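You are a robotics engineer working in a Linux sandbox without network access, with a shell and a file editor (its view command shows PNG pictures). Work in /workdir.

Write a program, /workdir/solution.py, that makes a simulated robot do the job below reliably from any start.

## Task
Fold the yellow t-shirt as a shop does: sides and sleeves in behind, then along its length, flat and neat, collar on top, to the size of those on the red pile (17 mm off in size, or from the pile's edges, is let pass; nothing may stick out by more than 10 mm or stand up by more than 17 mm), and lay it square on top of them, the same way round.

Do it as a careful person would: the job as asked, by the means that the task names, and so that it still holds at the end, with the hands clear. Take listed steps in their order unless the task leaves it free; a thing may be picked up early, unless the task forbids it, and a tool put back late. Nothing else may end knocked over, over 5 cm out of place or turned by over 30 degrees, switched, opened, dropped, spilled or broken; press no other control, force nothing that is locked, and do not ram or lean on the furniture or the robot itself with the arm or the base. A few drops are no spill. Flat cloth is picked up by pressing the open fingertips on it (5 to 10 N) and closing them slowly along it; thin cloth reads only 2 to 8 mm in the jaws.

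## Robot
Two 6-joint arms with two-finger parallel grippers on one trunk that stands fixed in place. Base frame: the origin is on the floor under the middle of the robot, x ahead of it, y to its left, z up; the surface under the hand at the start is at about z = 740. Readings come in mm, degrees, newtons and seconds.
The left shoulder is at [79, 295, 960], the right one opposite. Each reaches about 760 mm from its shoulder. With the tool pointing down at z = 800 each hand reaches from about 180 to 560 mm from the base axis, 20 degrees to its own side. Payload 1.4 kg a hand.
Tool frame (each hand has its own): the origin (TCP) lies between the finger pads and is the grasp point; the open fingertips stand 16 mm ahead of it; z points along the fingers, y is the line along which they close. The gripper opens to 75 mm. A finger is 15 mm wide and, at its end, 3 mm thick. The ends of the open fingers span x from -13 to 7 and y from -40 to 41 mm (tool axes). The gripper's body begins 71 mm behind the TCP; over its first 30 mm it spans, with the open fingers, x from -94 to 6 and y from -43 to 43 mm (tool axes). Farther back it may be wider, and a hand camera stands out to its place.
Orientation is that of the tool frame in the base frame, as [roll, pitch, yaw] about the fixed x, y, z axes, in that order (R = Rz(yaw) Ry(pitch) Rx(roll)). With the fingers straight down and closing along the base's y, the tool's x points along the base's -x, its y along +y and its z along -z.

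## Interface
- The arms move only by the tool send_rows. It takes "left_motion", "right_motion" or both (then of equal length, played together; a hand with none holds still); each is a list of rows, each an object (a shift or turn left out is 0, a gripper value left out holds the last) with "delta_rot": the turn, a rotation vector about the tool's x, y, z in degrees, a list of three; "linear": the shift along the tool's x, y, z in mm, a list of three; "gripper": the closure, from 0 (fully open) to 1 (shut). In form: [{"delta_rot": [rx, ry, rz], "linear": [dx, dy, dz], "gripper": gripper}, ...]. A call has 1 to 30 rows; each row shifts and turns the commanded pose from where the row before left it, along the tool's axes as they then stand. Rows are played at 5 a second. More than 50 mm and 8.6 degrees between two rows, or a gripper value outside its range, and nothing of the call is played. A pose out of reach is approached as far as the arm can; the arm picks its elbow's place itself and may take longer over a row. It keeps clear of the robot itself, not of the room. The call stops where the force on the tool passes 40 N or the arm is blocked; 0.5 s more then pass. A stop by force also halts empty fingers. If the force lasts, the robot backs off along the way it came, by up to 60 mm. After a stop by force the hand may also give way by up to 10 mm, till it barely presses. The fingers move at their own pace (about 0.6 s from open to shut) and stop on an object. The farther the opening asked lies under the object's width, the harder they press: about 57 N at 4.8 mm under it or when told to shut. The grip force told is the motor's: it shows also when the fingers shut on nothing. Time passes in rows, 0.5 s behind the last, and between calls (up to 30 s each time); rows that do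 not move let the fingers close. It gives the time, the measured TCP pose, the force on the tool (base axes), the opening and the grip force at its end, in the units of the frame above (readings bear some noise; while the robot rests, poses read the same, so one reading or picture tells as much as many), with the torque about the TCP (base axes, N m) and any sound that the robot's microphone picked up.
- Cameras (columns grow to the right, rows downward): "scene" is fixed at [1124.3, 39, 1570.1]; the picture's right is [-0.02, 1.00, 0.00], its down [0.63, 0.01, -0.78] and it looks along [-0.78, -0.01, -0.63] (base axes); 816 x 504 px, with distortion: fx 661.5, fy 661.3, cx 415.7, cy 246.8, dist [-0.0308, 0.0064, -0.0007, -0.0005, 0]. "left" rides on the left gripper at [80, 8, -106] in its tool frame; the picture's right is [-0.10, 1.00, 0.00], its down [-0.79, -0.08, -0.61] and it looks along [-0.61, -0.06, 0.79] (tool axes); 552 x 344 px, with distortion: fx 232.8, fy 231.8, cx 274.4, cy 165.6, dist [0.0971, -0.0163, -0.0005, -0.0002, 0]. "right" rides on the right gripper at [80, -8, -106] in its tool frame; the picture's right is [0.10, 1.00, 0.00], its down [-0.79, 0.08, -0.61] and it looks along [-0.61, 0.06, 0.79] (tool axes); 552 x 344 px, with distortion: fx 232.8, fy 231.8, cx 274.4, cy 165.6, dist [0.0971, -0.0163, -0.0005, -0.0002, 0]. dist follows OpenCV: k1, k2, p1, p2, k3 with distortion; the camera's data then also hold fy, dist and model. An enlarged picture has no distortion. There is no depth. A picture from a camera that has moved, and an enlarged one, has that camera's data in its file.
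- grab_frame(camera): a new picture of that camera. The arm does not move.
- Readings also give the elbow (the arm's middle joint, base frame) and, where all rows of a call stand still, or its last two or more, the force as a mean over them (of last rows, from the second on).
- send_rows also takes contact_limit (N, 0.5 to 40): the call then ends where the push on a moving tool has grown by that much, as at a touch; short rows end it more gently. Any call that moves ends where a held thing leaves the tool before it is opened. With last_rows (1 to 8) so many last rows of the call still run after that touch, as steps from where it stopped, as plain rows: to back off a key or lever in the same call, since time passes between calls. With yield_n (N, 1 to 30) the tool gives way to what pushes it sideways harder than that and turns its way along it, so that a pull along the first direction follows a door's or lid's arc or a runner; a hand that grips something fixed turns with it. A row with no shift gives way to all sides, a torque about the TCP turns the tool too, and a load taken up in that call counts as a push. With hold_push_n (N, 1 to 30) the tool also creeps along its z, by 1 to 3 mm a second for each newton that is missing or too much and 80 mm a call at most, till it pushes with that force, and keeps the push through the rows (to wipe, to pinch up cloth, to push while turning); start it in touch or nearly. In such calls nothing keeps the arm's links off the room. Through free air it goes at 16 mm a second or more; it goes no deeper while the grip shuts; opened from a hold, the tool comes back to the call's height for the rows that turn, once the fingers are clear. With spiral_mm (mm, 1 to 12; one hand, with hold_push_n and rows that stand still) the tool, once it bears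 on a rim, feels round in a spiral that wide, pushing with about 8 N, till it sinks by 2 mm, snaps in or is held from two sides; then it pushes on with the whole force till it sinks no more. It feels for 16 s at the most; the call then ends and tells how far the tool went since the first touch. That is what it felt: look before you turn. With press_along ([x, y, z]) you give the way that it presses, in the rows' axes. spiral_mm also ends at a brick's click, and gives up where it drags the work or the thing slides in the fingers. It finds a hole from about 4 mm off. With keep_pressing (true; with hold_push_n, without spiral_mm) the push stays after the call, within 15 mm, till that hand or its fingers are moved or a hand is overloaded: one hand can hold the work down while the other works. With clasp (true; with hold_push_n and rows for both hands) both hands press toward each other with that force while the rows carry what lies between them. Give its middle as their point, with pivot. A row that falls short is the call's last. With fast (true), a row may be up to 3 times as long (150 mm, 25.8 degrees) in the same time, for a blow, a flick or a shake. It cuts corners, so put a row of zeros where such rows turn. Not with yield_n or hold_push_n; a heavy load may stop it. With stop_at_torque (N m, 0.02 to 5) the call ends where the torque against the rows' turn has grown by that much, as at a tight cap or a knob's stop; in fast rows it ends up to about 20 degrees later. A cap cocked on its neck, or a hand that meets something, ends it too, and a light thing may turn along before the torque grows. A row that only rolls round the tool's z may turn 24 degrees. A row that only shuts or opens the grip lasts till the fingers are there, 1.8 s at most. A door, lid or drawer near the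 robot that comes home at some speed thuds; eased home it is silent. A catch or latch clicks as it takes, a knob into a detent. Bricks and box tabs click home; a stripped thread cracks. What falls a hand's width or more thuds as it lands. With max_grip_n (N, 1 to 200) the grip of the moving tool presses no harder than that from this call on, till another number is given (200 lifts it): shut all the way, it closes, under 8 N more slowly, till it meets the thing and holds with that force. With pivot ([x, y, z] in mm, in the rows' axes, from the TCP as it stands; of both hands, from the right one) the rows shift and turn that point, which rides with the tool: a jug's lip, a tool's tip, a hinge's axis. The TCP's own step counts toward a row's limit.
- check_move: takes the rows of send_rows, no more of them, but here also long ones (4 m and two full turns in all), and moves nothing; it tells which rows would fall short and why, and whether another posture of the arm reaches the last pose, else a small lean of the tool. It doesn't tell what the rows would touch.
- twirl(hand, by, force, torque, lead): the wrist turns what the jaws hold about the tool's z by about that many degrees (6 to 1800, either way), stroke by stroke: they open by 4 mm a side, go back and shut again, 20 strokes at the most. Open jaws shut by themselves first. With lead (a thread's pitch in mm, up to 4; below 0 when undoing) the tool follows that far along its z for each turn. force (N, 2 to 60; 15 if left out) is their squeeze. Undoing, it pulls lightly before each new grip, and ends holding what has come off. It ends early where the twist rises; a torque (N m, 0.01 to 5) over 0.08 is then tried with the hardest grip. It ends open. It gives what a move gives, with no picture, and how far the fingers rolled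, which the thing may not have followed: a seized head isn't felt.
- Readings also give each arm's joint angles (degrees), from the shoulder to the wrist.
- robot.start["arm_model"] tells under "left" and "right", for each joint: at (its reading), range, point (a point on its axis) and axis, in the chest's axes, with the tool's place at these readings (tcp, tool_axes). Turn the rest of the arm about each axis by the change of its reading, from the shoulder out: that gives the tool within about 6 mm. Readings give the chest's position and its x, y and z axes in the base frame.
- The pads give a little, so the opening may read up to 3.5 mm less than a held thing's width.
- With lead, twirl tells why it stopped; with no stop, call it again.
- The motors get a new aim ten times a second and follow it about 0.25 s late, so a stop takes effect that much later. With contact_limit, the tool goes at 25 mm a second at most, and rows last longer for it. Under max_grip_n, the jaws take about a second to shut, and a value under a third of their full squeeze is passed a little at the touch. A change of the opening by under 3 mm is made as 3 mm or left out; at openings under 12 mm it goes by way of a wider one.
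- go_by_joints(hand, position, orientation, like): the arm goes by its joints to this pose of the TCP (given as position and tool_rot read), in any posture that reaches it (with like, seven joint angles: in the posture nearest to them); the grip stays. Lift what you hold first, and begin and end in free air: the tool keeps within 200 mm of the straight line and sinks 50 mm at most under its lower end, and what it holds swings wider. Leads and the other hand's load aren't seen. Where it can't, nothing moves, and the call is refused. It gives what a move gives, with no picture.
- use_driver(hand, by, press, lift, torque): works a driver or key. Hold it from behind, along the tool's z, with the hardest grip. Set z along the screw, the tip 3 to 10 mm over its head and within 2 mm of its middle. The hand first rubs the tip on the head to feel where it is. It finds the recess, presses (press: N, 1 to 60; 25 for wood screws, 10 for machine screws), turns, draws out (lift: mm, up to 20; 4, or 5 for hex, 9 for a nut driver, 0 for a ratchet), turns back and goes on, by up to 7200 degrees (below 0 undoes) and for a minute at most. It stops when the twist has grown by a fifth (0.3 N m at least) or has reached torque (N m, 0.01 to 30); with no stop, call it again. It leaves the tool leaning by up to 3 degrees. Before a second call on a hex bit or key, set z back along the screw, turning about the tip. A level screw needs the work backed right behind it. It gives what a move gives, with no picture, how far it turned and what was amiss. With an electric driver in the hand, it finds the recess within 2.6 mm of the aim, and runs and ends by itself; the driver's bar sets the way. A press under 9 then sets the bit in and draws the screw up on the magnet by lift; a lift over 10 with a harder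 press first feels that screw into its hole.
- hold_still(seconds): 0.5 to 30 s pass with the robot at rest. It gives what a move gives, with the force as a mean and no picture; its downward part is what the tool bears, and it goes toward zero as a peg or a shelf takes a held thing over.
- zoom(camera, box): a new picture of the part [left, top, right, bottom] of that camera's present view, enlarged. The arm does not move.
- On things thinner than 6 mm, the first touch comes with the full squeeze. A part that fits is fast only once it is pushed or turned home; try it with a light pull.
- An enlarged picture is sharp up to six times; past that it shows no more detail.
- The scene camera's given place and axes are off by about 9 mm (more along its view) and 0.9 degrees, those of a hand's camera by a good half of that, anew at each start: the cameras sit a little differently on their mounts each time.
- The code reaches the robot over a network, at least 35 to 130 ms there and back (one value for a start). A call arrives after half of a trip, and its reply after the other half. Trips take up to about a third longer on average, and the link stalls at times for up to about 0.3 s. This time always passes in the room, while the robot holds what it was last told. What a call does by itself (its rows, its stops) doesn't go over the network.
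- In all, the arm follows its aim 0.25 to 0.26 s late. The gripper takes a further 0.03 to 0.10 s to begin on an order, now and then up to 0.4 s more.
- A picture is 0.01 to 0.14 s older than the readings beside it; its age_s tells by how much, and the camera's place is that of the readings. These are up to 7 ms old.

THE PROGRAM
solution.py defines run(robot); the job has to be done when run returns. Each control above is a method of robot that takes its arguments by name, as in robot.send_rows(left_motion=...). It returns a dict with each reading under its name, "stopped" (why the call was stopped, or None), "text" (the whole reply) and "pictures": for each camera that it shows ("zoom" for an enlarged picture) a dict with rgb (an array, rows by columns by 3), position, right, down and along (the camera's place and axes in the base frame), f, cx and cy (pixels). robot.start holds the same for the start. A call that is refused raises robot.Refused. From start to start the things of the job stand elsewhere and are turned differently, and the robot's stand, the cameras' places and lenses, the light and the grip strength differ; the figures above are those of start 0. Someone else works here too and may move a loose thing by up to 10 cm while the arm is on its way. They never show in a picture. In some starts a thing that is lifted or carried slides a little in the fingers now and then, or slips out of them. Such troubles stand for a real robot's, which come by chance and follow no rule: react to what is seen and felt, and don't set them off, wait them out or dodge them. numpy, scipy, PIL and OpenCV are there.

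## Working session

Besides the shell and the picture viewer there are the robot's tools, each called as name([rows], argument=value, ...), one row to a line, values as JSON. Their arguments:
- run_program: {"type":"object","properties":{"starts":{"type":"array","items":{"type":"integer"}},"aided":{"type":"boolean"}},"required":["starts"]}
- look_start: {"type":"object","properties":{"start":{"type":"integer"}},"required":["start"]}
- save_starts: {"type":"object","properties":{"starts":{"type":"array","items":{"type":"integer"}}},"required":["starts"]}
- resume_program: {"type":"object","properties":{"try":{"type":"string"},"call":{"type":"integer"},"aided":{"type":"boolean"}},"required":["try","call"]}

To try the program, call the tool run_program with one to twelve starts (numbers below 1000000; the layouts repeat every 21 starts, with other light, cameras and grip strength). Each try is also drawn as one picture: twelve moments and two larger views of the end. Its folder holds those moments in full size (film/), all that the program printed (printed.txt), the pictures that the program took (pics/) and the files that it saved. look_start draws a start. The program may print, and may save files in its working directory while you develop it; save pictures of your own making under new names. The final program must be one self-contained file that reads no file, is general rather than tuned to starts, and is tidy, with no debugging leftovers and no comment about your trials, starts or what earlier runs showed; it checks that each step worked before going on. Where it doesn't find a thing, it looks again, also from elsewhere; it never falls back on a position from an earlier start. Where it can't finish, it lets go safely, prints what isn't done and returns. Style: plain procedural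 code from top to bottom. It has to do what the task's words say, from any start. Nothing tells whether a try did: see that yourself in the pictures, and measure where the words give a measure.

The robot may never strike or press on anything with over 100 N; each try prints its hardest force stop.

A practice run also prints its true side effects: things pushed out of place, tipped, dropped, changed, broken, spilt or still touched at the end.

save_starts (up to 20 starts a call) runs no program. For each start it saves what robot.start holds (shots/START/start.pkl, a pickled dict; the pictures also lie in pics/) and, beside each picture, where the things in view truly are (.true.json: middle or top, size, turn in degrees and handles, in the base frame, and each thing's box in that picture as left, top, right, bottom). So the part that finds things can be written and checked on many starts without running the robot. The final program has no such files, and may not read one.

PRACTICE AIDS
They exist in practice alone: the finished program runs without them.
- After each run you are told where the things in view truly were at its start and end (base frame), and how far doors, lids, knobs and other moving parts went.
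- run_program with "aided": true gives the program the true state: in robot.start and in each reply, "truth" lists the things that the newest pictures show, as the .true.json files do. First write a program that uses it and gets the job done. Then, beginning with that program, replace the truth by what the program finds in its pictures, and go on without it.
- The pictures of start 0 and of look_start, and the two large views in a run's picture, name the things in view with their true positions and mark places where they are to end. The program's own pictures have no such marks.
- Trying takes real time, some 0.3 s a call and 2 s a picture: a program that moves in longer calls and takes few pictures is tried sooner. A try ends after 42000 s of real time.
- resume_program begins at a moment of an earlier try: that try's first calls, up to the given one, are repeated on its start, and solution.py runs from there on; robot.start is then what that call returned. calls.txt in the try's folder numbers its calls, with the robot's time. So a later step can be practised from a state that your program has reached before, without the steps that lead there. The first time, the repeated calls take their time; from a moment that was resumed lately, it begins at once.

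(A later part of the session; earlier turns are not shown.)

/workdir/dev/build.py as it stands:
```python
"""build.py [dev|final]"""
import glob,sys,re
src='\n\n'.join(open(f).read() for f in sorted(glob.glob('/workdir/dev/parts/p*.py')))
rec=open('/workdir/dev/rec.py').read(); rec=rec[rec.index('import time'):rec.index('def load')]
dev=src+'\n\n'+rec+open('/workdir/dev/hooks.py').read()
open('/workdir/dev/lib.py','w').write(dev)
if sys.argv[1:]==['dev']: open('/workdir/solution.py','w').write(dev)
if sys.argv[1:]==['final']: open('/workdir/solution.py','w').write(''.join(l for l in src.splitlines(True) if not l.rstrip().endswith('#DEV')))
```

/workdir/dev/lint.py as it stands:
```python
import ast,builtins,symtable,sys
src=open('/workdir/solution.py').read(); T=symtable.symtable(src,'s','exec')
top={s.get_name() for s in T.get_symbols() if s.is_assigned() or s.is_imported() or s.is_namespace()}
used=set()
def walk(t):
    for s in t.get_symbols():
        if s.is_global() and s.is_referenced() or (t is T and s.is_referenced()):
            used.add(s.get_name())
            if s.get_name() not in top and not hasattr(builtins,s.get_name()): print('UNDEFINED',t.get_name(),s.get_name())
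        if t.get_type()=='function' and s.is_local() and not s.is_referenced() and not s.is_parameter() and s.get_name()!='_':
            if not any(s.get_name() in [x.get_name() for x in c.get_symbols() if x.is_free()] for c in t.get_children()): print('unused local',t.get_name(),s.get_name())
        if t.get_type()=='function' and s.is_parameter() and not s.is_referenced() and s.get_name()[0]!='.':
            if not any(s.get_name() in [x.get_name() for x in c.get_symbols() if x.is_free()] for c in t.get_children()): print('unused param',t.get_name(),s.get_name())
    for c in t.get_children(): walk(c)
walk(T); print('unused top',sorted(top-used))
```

View /workdir/view/s251662.png

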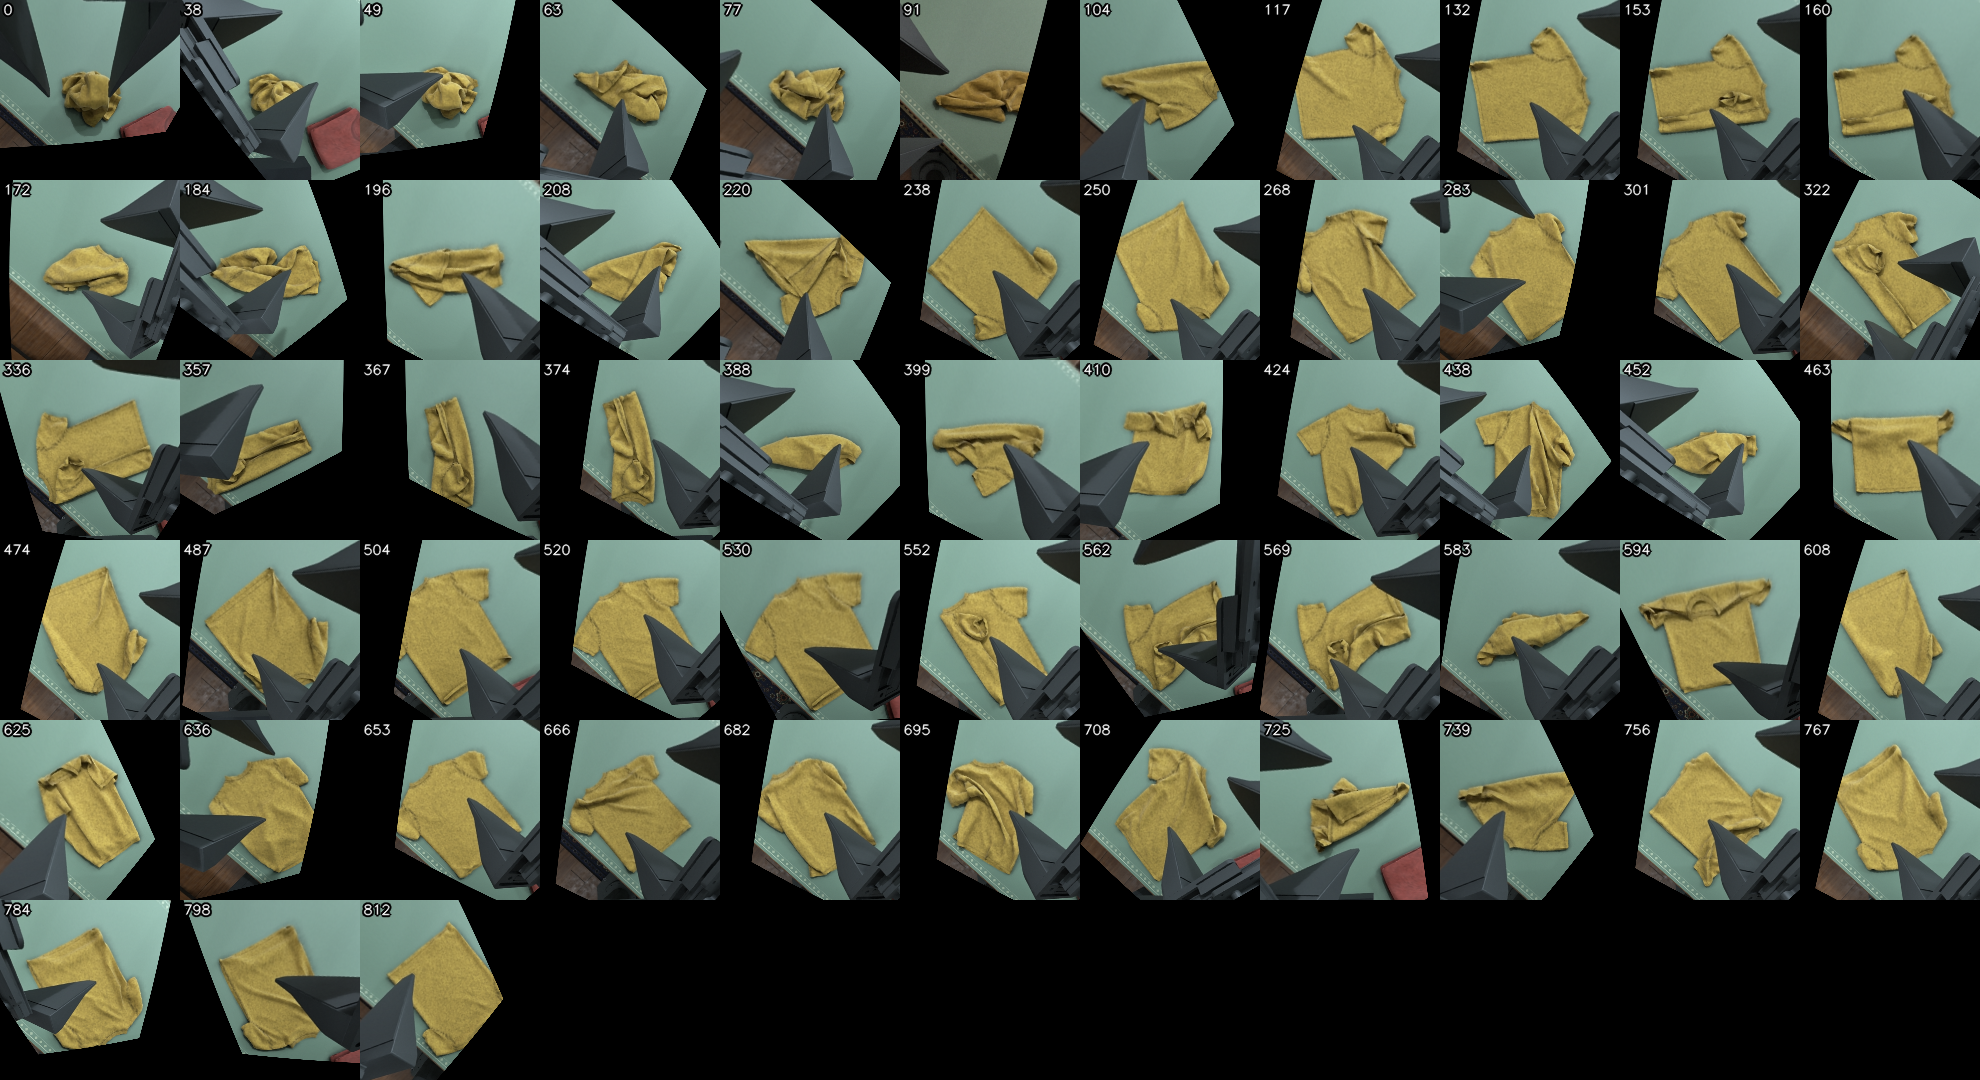

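View /workdir/view/s647116.png

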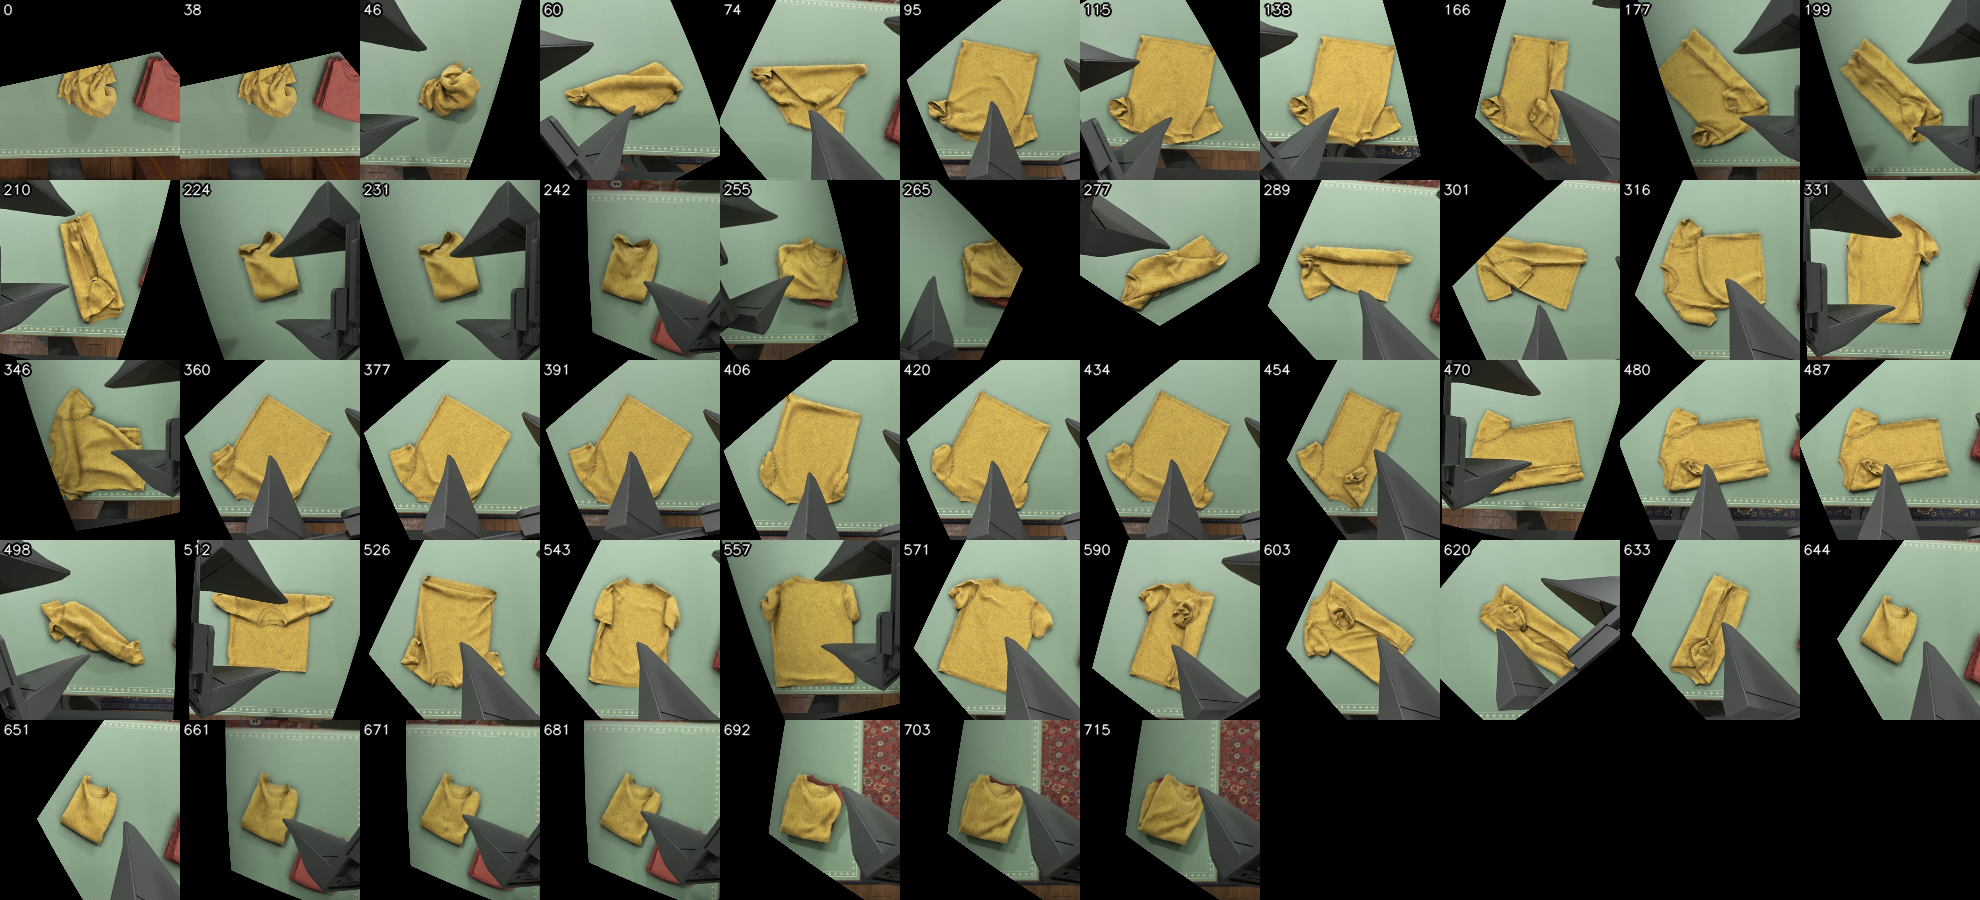

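View /workdir/view/s258694.png

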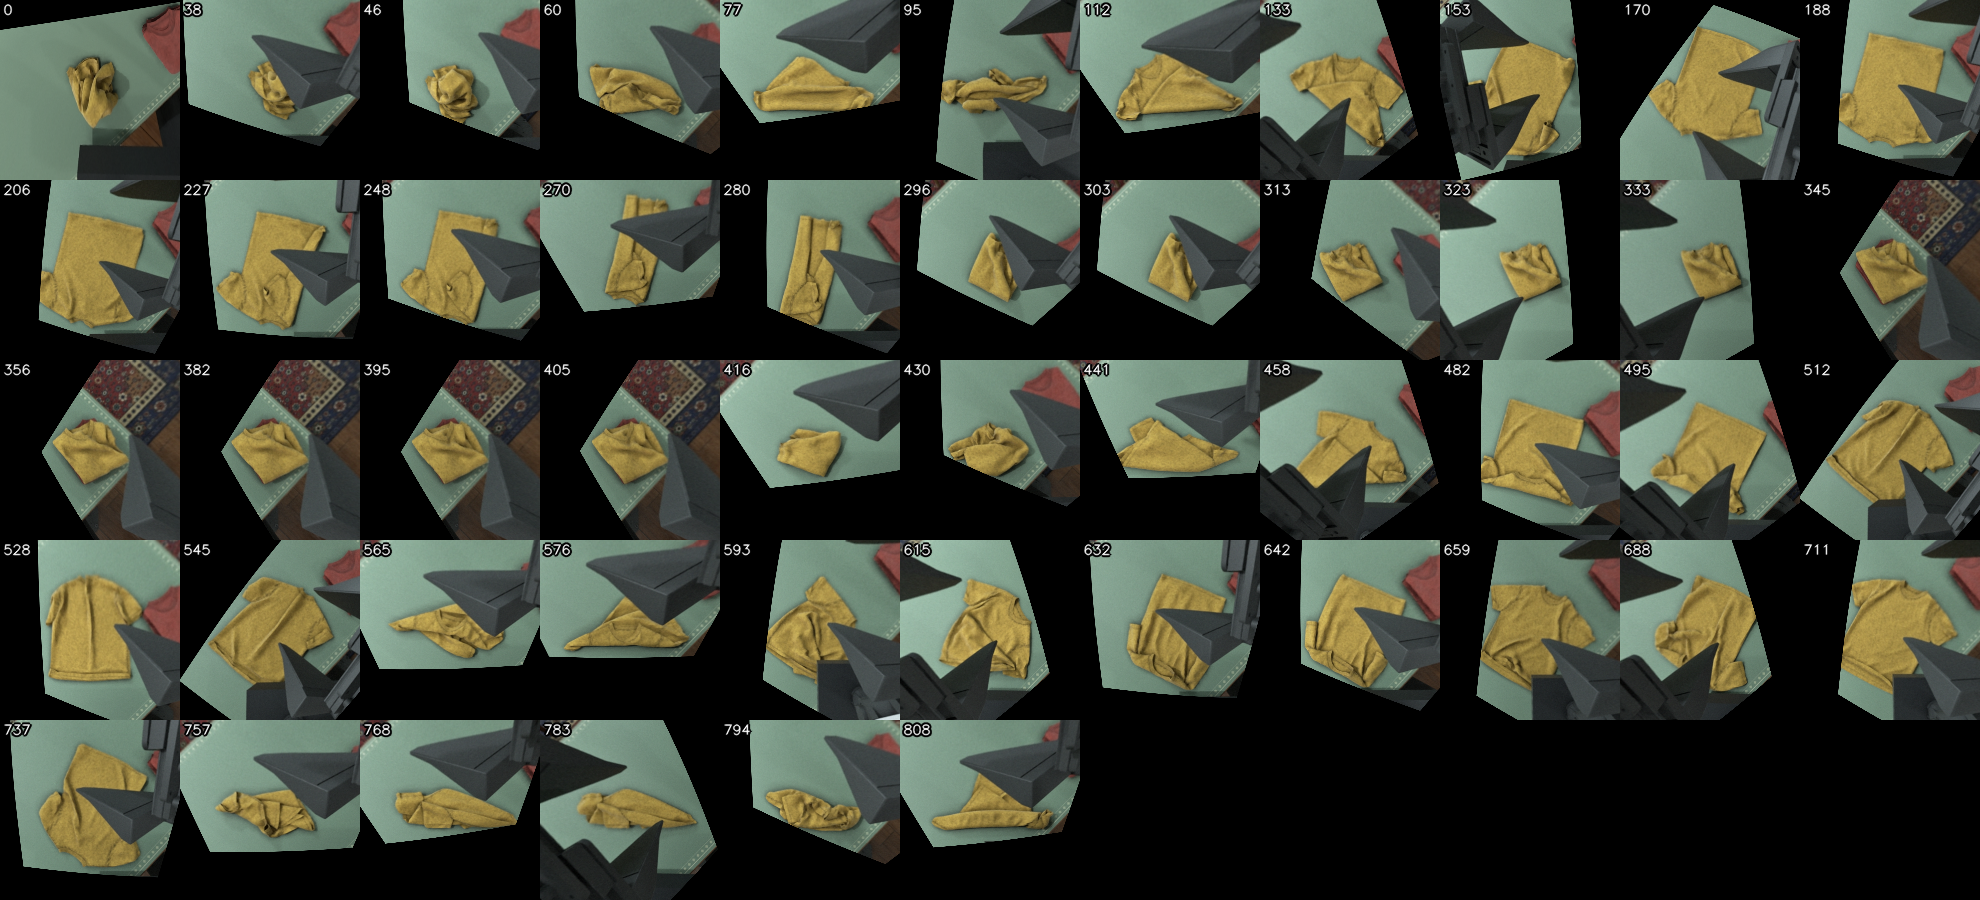

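```bash
cd /workdir/dev; for s in 612554 175757 164377 87051; do ./py t_seq.py 035 $s 13 & [ $s = 175757 ] && wait; done; wait; ./py - <<'E'
from PIL import Image
for name,S in (('a',(612554,175757)),('b',(164377,87051))):
    I=[Image.open(f'/workdir/view/s{s}.png') for s in S]; W=Image.new('RGB',(I[0].width,sum(i.height for i in I)+10),'white'); y=0
    for i in I: W.paste(i,(0,y)); y+=i.height+10
    W.resize((2000,W.height*2000//W.width),Image.LANCZOS).save(f'/workdir/view/{name}.png')
E
cat t_lost.py
```

```text
import mock,lib,io,contextlib
from lib import *
# lose the left grip in the fourth row of the first length fold and of a side fold
PLAY=lib.play; C=mock.CARRY; st=SimpleNamespace(kind=None,done=set(),n=0)
def carry(bot,move):
    st.kind,st.n=move.kind,0; r=C(bot,move); return r
def play(bot,paths,openings=(),speed=220.):
    if st.kind in('side','length','hem','ends') and st.kind not in st.done and not len(openings) and len(paths)==2 and len(paths['left'])>6:
        st.done.add(st.kind); PLAY(bot,{h:p[:2] for h,p in paths.items()}); bot.robot.w['left']=0.; bot.reply=bot.robot.reply(); print('LOSING',st.kind); return False
    r=PLAY(bot,paths,openings,speed)
    if st.kind in st.done and st.n<3 and bot.robot.w['left']==0: st.n+=1; print('BACK',{h:tip_now(bot,h) for h in paths})
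    return r
lib.play=play; mock.CARRY=carry
with contextlib.redirect_stdout(io.StringIO()) as f: r=mock.one(8,False)
print(r); print('\n'.join(l[:200] for l in f.getvalue().split('\n') if l.startswith(('LOSING','BACK','MOVE side','MOVE length','MOVE ends'))))
```

View /workdir/view/a.png

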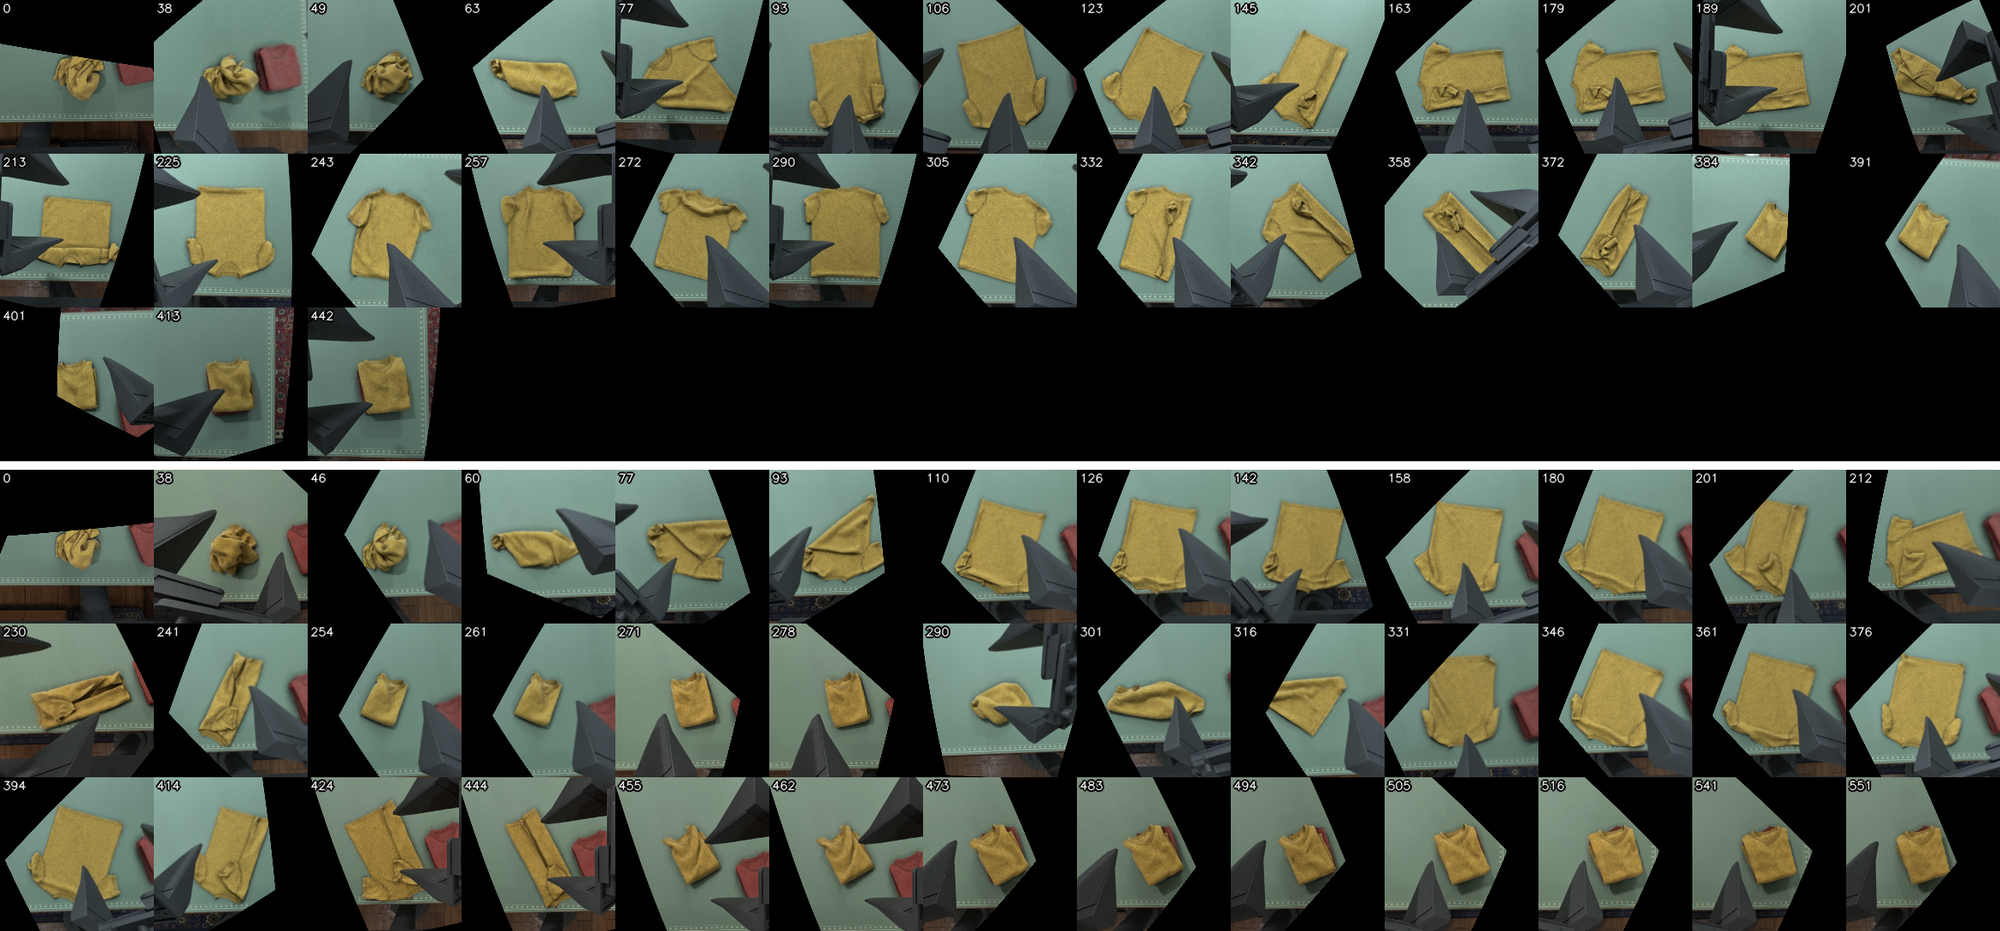

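View /workdir/view/b.png

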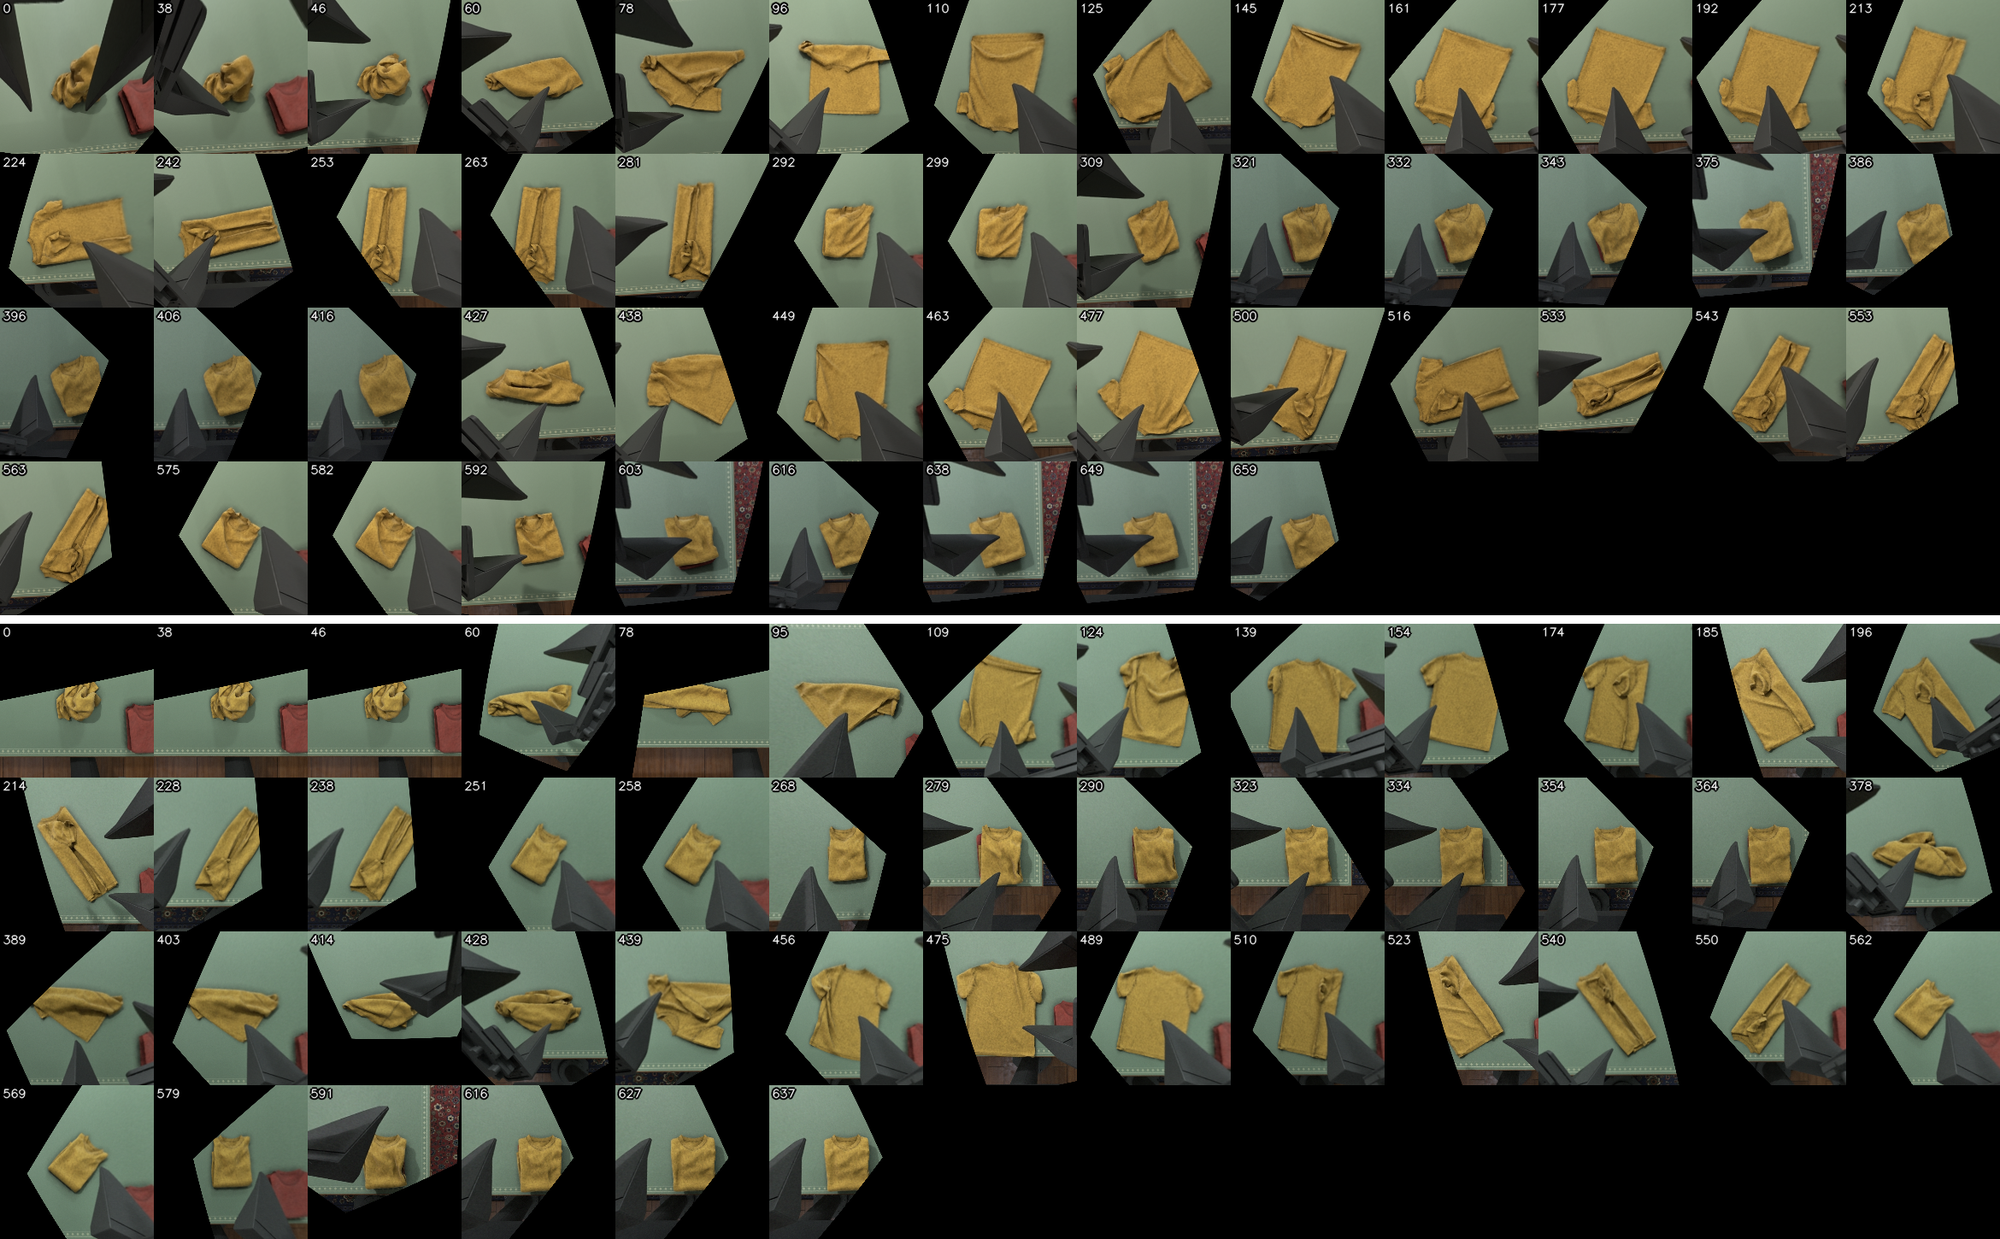

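```bash
cd /workdir/dev; sed -n '1,$p' parts/p2_sight.py | sed -n '/^def whole_view/,/^def /p;/^def snap/,/^def /p;/^def settle_view/,/^def /p;/^def survey/,/^def lookouts/p;/^def look_at/,$p;/^def table_room/,/^def /p'; sed -n 40,80p mock.py | cut -c1-260; sed -n 60,70p ../runs/035_start808954/calls.txt >/dev/null; cat ../runs/035_start808954/pics/070_*.json | cut -c1-120
```

```text
def whole_view(bot, camera, picture):
    """A camera's whole picture, with its colours sorted and the marks in it that serve to calibrate."""
    lens = {key: picture[key] for key in ("f", "fy", "cx", "cy", "dist") if key in picture}
    view = SimpleNamespace(camera=camera, lens=lens, rgb=picture["rgb"], told=told_pose(picture), nudge=np.zeros(3),
                           masks=colour_masks(picture["rgb"], bot.casts[camera]))
    hidden = np.zeros(view.rgb.shape[:2], bool)
    if camera in HANDS:
        hidden = gripper_mask(camera, bot.reply[camera + "_gripper_width"] < 25)
        view.q = read_joints(bot.reply, camera)
        view.torques = weight_torques(AS_TOLD[camera], view.q)
    view.rim = table_rim(view.lens, view.masks[..., 0].copy(), hidden)
    view.masks[hidden] = 0
    return view


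def snap(bot, camera):
def snap(bot, camera):
    return whole_view(bot, camera, bot.robot.grab_frame(camera=camera)["pictures"][camera])


def camera_pose(bot, view, arm=None):
def settle_view(bot, view):
    """Take out what play in the joints has left of a single view's error."""
    sides = rim_sides(bot, view)

    def misfit(nudge):
        view.nudge = nudge
        return np.r_[rim_misfit(*camera_pose(bot, view), view.rim[:, 0], sides, bot.table, bot.table_z) * view.lens["f"], nudge / 0.2]

    view.nudge = least_squares(misfit, np.zeros(3), loss="cauchy", f_scale=1.5, max_nfev=12).x


def table_room(bot, points):
def table_room(bot, points):
    """How far points lie inside the table's rim."""
    return (bot.table[1:] - points @ heading(bot.table[0] + 90 * np.arange(4)).T).min(-1)


def wake(robot):
def survey(bot):
    for posture in SURVEY:
        travel(bot, {hand: posture for hand in HANDS}, FULL_OPENING)
        bot.views += [snap(bot, hand) for hand in HANDS]
    bot.fingertips = {hand: fingertip_pixels(bot, hand) for hand in HANDS}
    guess_table(bot)
    calibrate(bot, (20, 12, 7, 4, 2, 1.2, 1))


# ---------------------------------------------------------------- the table seen from above

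CELL = 2.0
MAP_ORIGIN = np.array([-200.0, -900.0])
MAP_SHAPE = (600, 900)


def map_points(cells):
    return MAP_ORIGIN + CELL * np.asarray(cells, float)


def map_value(layer, points):
    return ndimage.map_coordinates(layer, np.moveaxis((points - MAP_ORIGIN) / CELL, -1, 0), order=1, output=float, mode="nearest")


def lookouts(hand):
def look_at(bot, points, views, hands=HANDS):
    """New views of places on the table, from the postures that add most to the given views.

    Gives none where these already show the places about as well as they can be seen.
    """
    points = at_height(points[np.linspace(0, len(points) - 1, 120).astype(int)], bot.table_z)
    quality = {hand: sight_quality(bot, hand, bot.lookouts[hand], points) for hand in hands}
    covered = {hand: np.zeros(len(points)) for hand in HANDS}
    for view in views:
        if view.camera in HANDS:
            seen = sight_quality(bot, view.camera, as_true(bot.arms[view.camera], view.q)[None], points)[0]
            covered[view.camera] = np.maximum(covered[view.camera], seen)
    best = np.max([quality[hand].max(0) for hand in hands], 0)
    if len(views) > 3 and (np.maximum(*covered.values()) < 0.78 * best).sum() < 2:
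        return []
    goals = {}
    for hand in sorted(hands, key=lambda h: -quality[h].sum(1).max()):
        gain = (np.maximum(quality[hand] - np.maximum(*covered.values()), 0) ** 1.5
                + 0.1 * np.maximum(quality[hand] - covered[hand], 0) + 0.02 * quality[hand]).sum(1)
        goals[hand] = bot.lookouts[hand][gain.argmax()]
        covered[hand] = np.maximum(covered[hand], quality[hand][gain.argmax()])
    travel(bot, goals, FULL_OPENING)
    if hands == HANDS:
        regain_aim(bot)
    new = [snap(bot, hand) for hand in hands]
    if len(bot.views) < 50 and hands == HANDS:
        bot.views += new
        calibrate(bot, (1,))
    for view in new:
        settle_view(bot, view)
    return new


def seen_at(bot, view, layer, points):
    """What a layer of a view shows at a grid of points in space; 0 outside the picture."""
    place, axes = camera_pose(bot, view)
    pixels = pixels_of(view.lens, (points - place.astype(np.float32)) @ axes.astype(np.float32))
    return cv2.remap(layer, pixels.astype(np.float32), None, cv2.INTER_LINEAR)


def colour_map(bot, views, colour, z):
    """The largest patch at height z that some view shows in a colour (1 yellow, 2 red) and none shows as bare.

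    The far scene camera counts only where the hands' cameras show nothing.
    """
    points = at_height(map_points(np.moveaxis(np.indices(MAP_SHAPE), 0, -1)), z).astype(np.float32)
    near, far = np.zeros((2,) + MAP_SHAPE + (3,), bool)
    for view in views:
        shows = seen_at(bot, view, view.masks, points) > [230, 127, 127]
        shows &= in_sight(camera_pose(bot, view)[0].astype(np.float32), points)[..., None]
        (near if view.camera in HANDS else far)[shows] = True
    shown = np.where(cv2.morphologyEx(near.any(-1).astype(np.uint8), cv2.MORPH_CLOSE, disk(12))[..., None], near, far)
    bare = shown[..., 0] | (shown[..., 2] if colour == 1 and z > bot.pile.top else False)
    patch = shown[..., colour] & ~bare & (table_room(bot, points[..., :2]) > (12 if colour == 2 else -8))
    patch = cv2.morphologyEx(patch.astype(np.uint8), cv2.MORPH_CLOSE, disk(1))
    labels, count = ndimage.label(cv2.morphologyEx(patch, cv2.MORPH_OPEN, disk(1)))
    largest = 1 + np.argmax(np.bincount(labels.ravel(), minlength=2)[1:])
    return ndimage.binary_fill_holes(labels == largest)


def outline_of(patch):
    """The rim of a patch as points 4 mm apart, counter-clockwise."""
    contour = max(cv2.findContours(patch.astype(np.uint8), cv2.RETR_EXTERNAL, cv2.CHAIN_APPROX_NONE)[0], key=len)
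    ring = map_points(ndimage.gaussian_filter1d(contour[:, 0, ::-1].astype(float), 1.3, axis=0, mode="wrap"))
    along = np.r_[0, np.cumsum(length(np.diff(ring, axis=0)))]
    return np.stack([np.interp(np.arange(0, along[-1], 4.0), along, x) for x in ring.T], 1)


def shape_of(patch):
    """A patch with its outline, its cells and a map of the distance from it (below 0 inside)."""
    inside, outside = (cv2.distanceTransform(x.astype(np.uint8), cv2.DIST_L2, 5) for x in (patch, ~patch))
    return SimpleNamespace(patch=patch, outline=outline_of(patch), points=map_points(np.argwhere(patch)),
                           distance=CELL * np.where(patch, 0.5 - inside, outside - 0.5))


def find_patch(bot, colour, z, near, name):
    """Look for a coloured thing round the points `near`, or all over the table; look again till it is seen whole."""
    everywhere = np.mgrid[100:800:35, -750:750:35].reshape(2, -1).T.astype(float)
    everywhere = everywhere[table_room(bot, everywhere) > 0]
    views, shape = [], None
    for _ in range(6):
        new = look_at(bot, everywhere if near is None else near, views)
        if not new:
            break
        views += new if views else [snap(bot, "scene")] + new
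        patch = colour_map(bot, views, colour, z)
        shape = shape_of(patch) if patch.sum() * CELL ** 2 > 8000 else None
        near = None if shape is None else map_points(np.argwhere(np.abs(shape.distance - 10) < 15))
    if shape is None:
        raise GiveUp(f"the {name} was not found")
    shape.views = views
    return shape
    def log(kind,move):
        if len(W.log)>30: raise GiveUp('long')
        W.log.append(f"{kind}{'' if W.pose is None else '@%.0f'%wrap(W.pose[2])}:{move.strain:.0f}"+(f'!gap{R.gap:.0f}:{R.gw}' if R.gap<19 else '')+(f'!low{R.low:.0f}:{R.lw}' if R.low<-3 else '')); R.gap=R.low=1e3
    def carry(bot,move):
        W.cur=None; CARRY(bot,move); tips=[tip_pose(bot.arms[h],p[[0,-3]])[0][:,:2] for h,p in move.paths.items()]; k=move.kind
        if k=='line': W.poly=to_table(move.lay,[[15,0],[-200,70],[-480,0],[-200,-70]]); W.pose=None
        if k in('ends','shoulders'): side=np.sign(from_table(move.lay,tips[0][1])[1])
        if k=='ends': W.poly=to_table(move.lay,DIAG*[1,side])
        if k=='shoulders': W.pose=moved(move.lay,50+rng.normal()*5,rng.normal()*5,rng.normal()*2); W.own=SHIRT_CORNERS.copy(); W.face=W.face==(side>0)
        if k=='shoulders' and W.tug and not W.face: W.own[:,0]-=30*(W.own[:,0]>-80); W.tug-=1
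        if k=='tug': W.own=SHIRT_CORNERS.copy()
        if k=='side':
            g=from_table(W.pose,tips[0][0]); sd=np.sign(g[1]); parts=[0,1] if len(tips)==2 else [int(g[0]<-300)]; W.fold|={(sd,p) for p in parts}; k+='%+d'%sd+('' if len(parts)==2 else 'sh'[parts[0]])
            def half(sd):
                f=[(sd,p) in W.fold for p in (0,1)]; H=HALF_SHIRT
                return np.vstack([H[:3],[[-18,90]]]+([[[-173,90]]] if f[0] else [H[3:8]])+([[[-430,90]]] if f[1] else [H[8:9]])+[H[9:]])*[1,sd]
            W.own=np.vstack([half(1),half(-1)[::-1]])
        if k=='hem': 
            side=np.sign(from_table(move.lay,tips[0][1])[1]); W.pose=moved(move.lay,-417,rng.normal()*5,180+rng.normal()*2); W.own=SHIRT_CORNERS.copy(); W.face=W.face!=(move.side>0)
        if len(tips)==1 and k in('length','tug'): log('1:',move)
        if k=='length': W.pose=pack_after(bot,moved(W.pose,-215)); W.own=corners_of(bot.pile.size)
        if k=='tow': k+='(%.0f,%.0f,%.0f)'%(*from_table(bot.pile.pose,W.pose[:2]),wrap(W.pose[2]-bot.pile.pose[2])); W.pose=moved(bot.pile.pose,*rng.normal(size=3)*[9,9,4])
        if k=='nudge': W.pose=bot.pile.pose
        if W.pose is not None: W.poly=to_table(W.pose,W.own)
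        log(k,move); return True
    def sl(bot,move):
        SLIDE(bot,move)
        if W.cur is None or getattr(move,'draw',0): log('DRAW',move); return True
        if W.pose is None: W.poly=to_table(move.goal,from_table(W.cur,W.poly)); log('REACH',move); return True
        W.pose=np.r_[move.goal[:2]+(W.pose[:2]-W.cur[:2])@turn(2,move.goal[2]-W.cur[2])[:2,:2].T,move.goal[2]+W.pose[2]-W.cur[2]]; W.poly=to_table(W.pose,W.own); log('SLIDE',move); return True
    def mw(bot,shirt,pose,*a): W.cur=pose; return MW(bot,shirt,pose,*a)
    lib.carry_out=carry; lib.slide=sl; lib.plan_way=mw
    def pat_(bot,*a):
        PAT(bot,*a); W.pat+=1; log('pat',SimpleNamespace(strain=0))
    lib.pat=pat_
    def spoilt(bot,r,n):
        if max(r.values())>0: raise GiveUp('spoilt '+str(r))
    lib.dev_spoilt=spoilt; t=time.process_time()
    try: lib.do_job(bot)
    except GiveUp as e: W.log.append('FAIL '+str(e))
    except Exception: W.log.append('ERR '+traceback.format_exc())
{"position": [450.1, 280.6, 1235.6], "right": [0.6952, 0.3038, 0.6515], "down": [-0.3606, -0.6366, 0.6817], "along": [0.
```

save_starts(starts=[765147,251662,612554,647116,258694,799823,175757,227012,831474,808954,164377,87051])

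```text
shots/765147: start.pkl, pics/000_scene.true.json, pics/000_right.true.json, pics/000_left.true.json
shots/251662: start.pkl, pics/000_scene.true.json, pics/000_right.true.json, pics/000_left.true.json
shots/612554: start.pkl, pics/000_scene.true.json, pics/000_right.true.json, pics/000_left.true.json
shots/647116: start.pkl, pics/000_scene.true.json, pics/000_right.true.json, pics/000_left.true.json
shots/258694: start.pkl, pics/000_scene.true.json, pics/000_right.true.json, pics/000_left.true.json
shots/799823: start.pkl, pics/000_scene.true.json, pics/000_right.true.json, pics/000_left.true.json
shots/175757: start.pkl, pics/000_scene.true.json, pics/000_right.true.json, pics/000_left.true.json
shots/227012: start.pkl, pics/000_scene.true.json, pics/000_right.true.json, pics/000_left.true.json
shots/831474: start.pkl, pics/000_scene.true.json, pics/000_right.true.json, pics/000_left.true.json
shots/808954: start.pkl, pics/000_scene.true.json, pics/000_right.true.json, pics/000_left.true.json
shots/164377: start.pkl, pics/000_scene.true.json, pics/000_right.true.json, pics/000_left.true.json
shots/87051: start.pkl, pics/000_scene.true.json, pics/000_right.true.json, pics/000_left.true.json
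```

```bash
cd /workdir/dev; grep -n "^PATIENCE" ../solution.py; ls final_G_40000.py parts_G; diff -rq parts parts_G
```

```text
20:PATIENCE = 15300.0                                       # seconds on the clock, after which no more is tried
final_G_40000.py

parts_G:
p0_head.py
p1_arm.py
p2_sight.py
p2z_shape.py
p3_hands.py
p4_spread.py
p5_fold.py
p6_pile.py
p7_run.py
```

```bash
cd /workdir/dev; python3 build.py final; python3 lint.py | grep -v "unused local\|unused param"; grep -n "PATIENCE" /workdir/solution.py; wc -l /workdir/solution.py; diff /workdir/solution.py final_G_40000.py && echo same; wc -l parts/*
```

```text
unused top ['run']
20:PATIENCE = 40000.0                                       # seconds on the clock, after which no more is tried
34:    return bot.began + PATIENCE - time.time()
2283 /workdir/solution.py
same
   117 parts/p0_head.py
   215 parts/p1_arm.py
   398 parts/p2_sight.py
   236 parts/p2z_shape.py
   472 parts/p3_hands.py
   381 parts/p4_spread.py
   251 parts/p5_fold.py
   204 parts/p6_pile.py
    31 parts/p7_run.py
  2305 total
```

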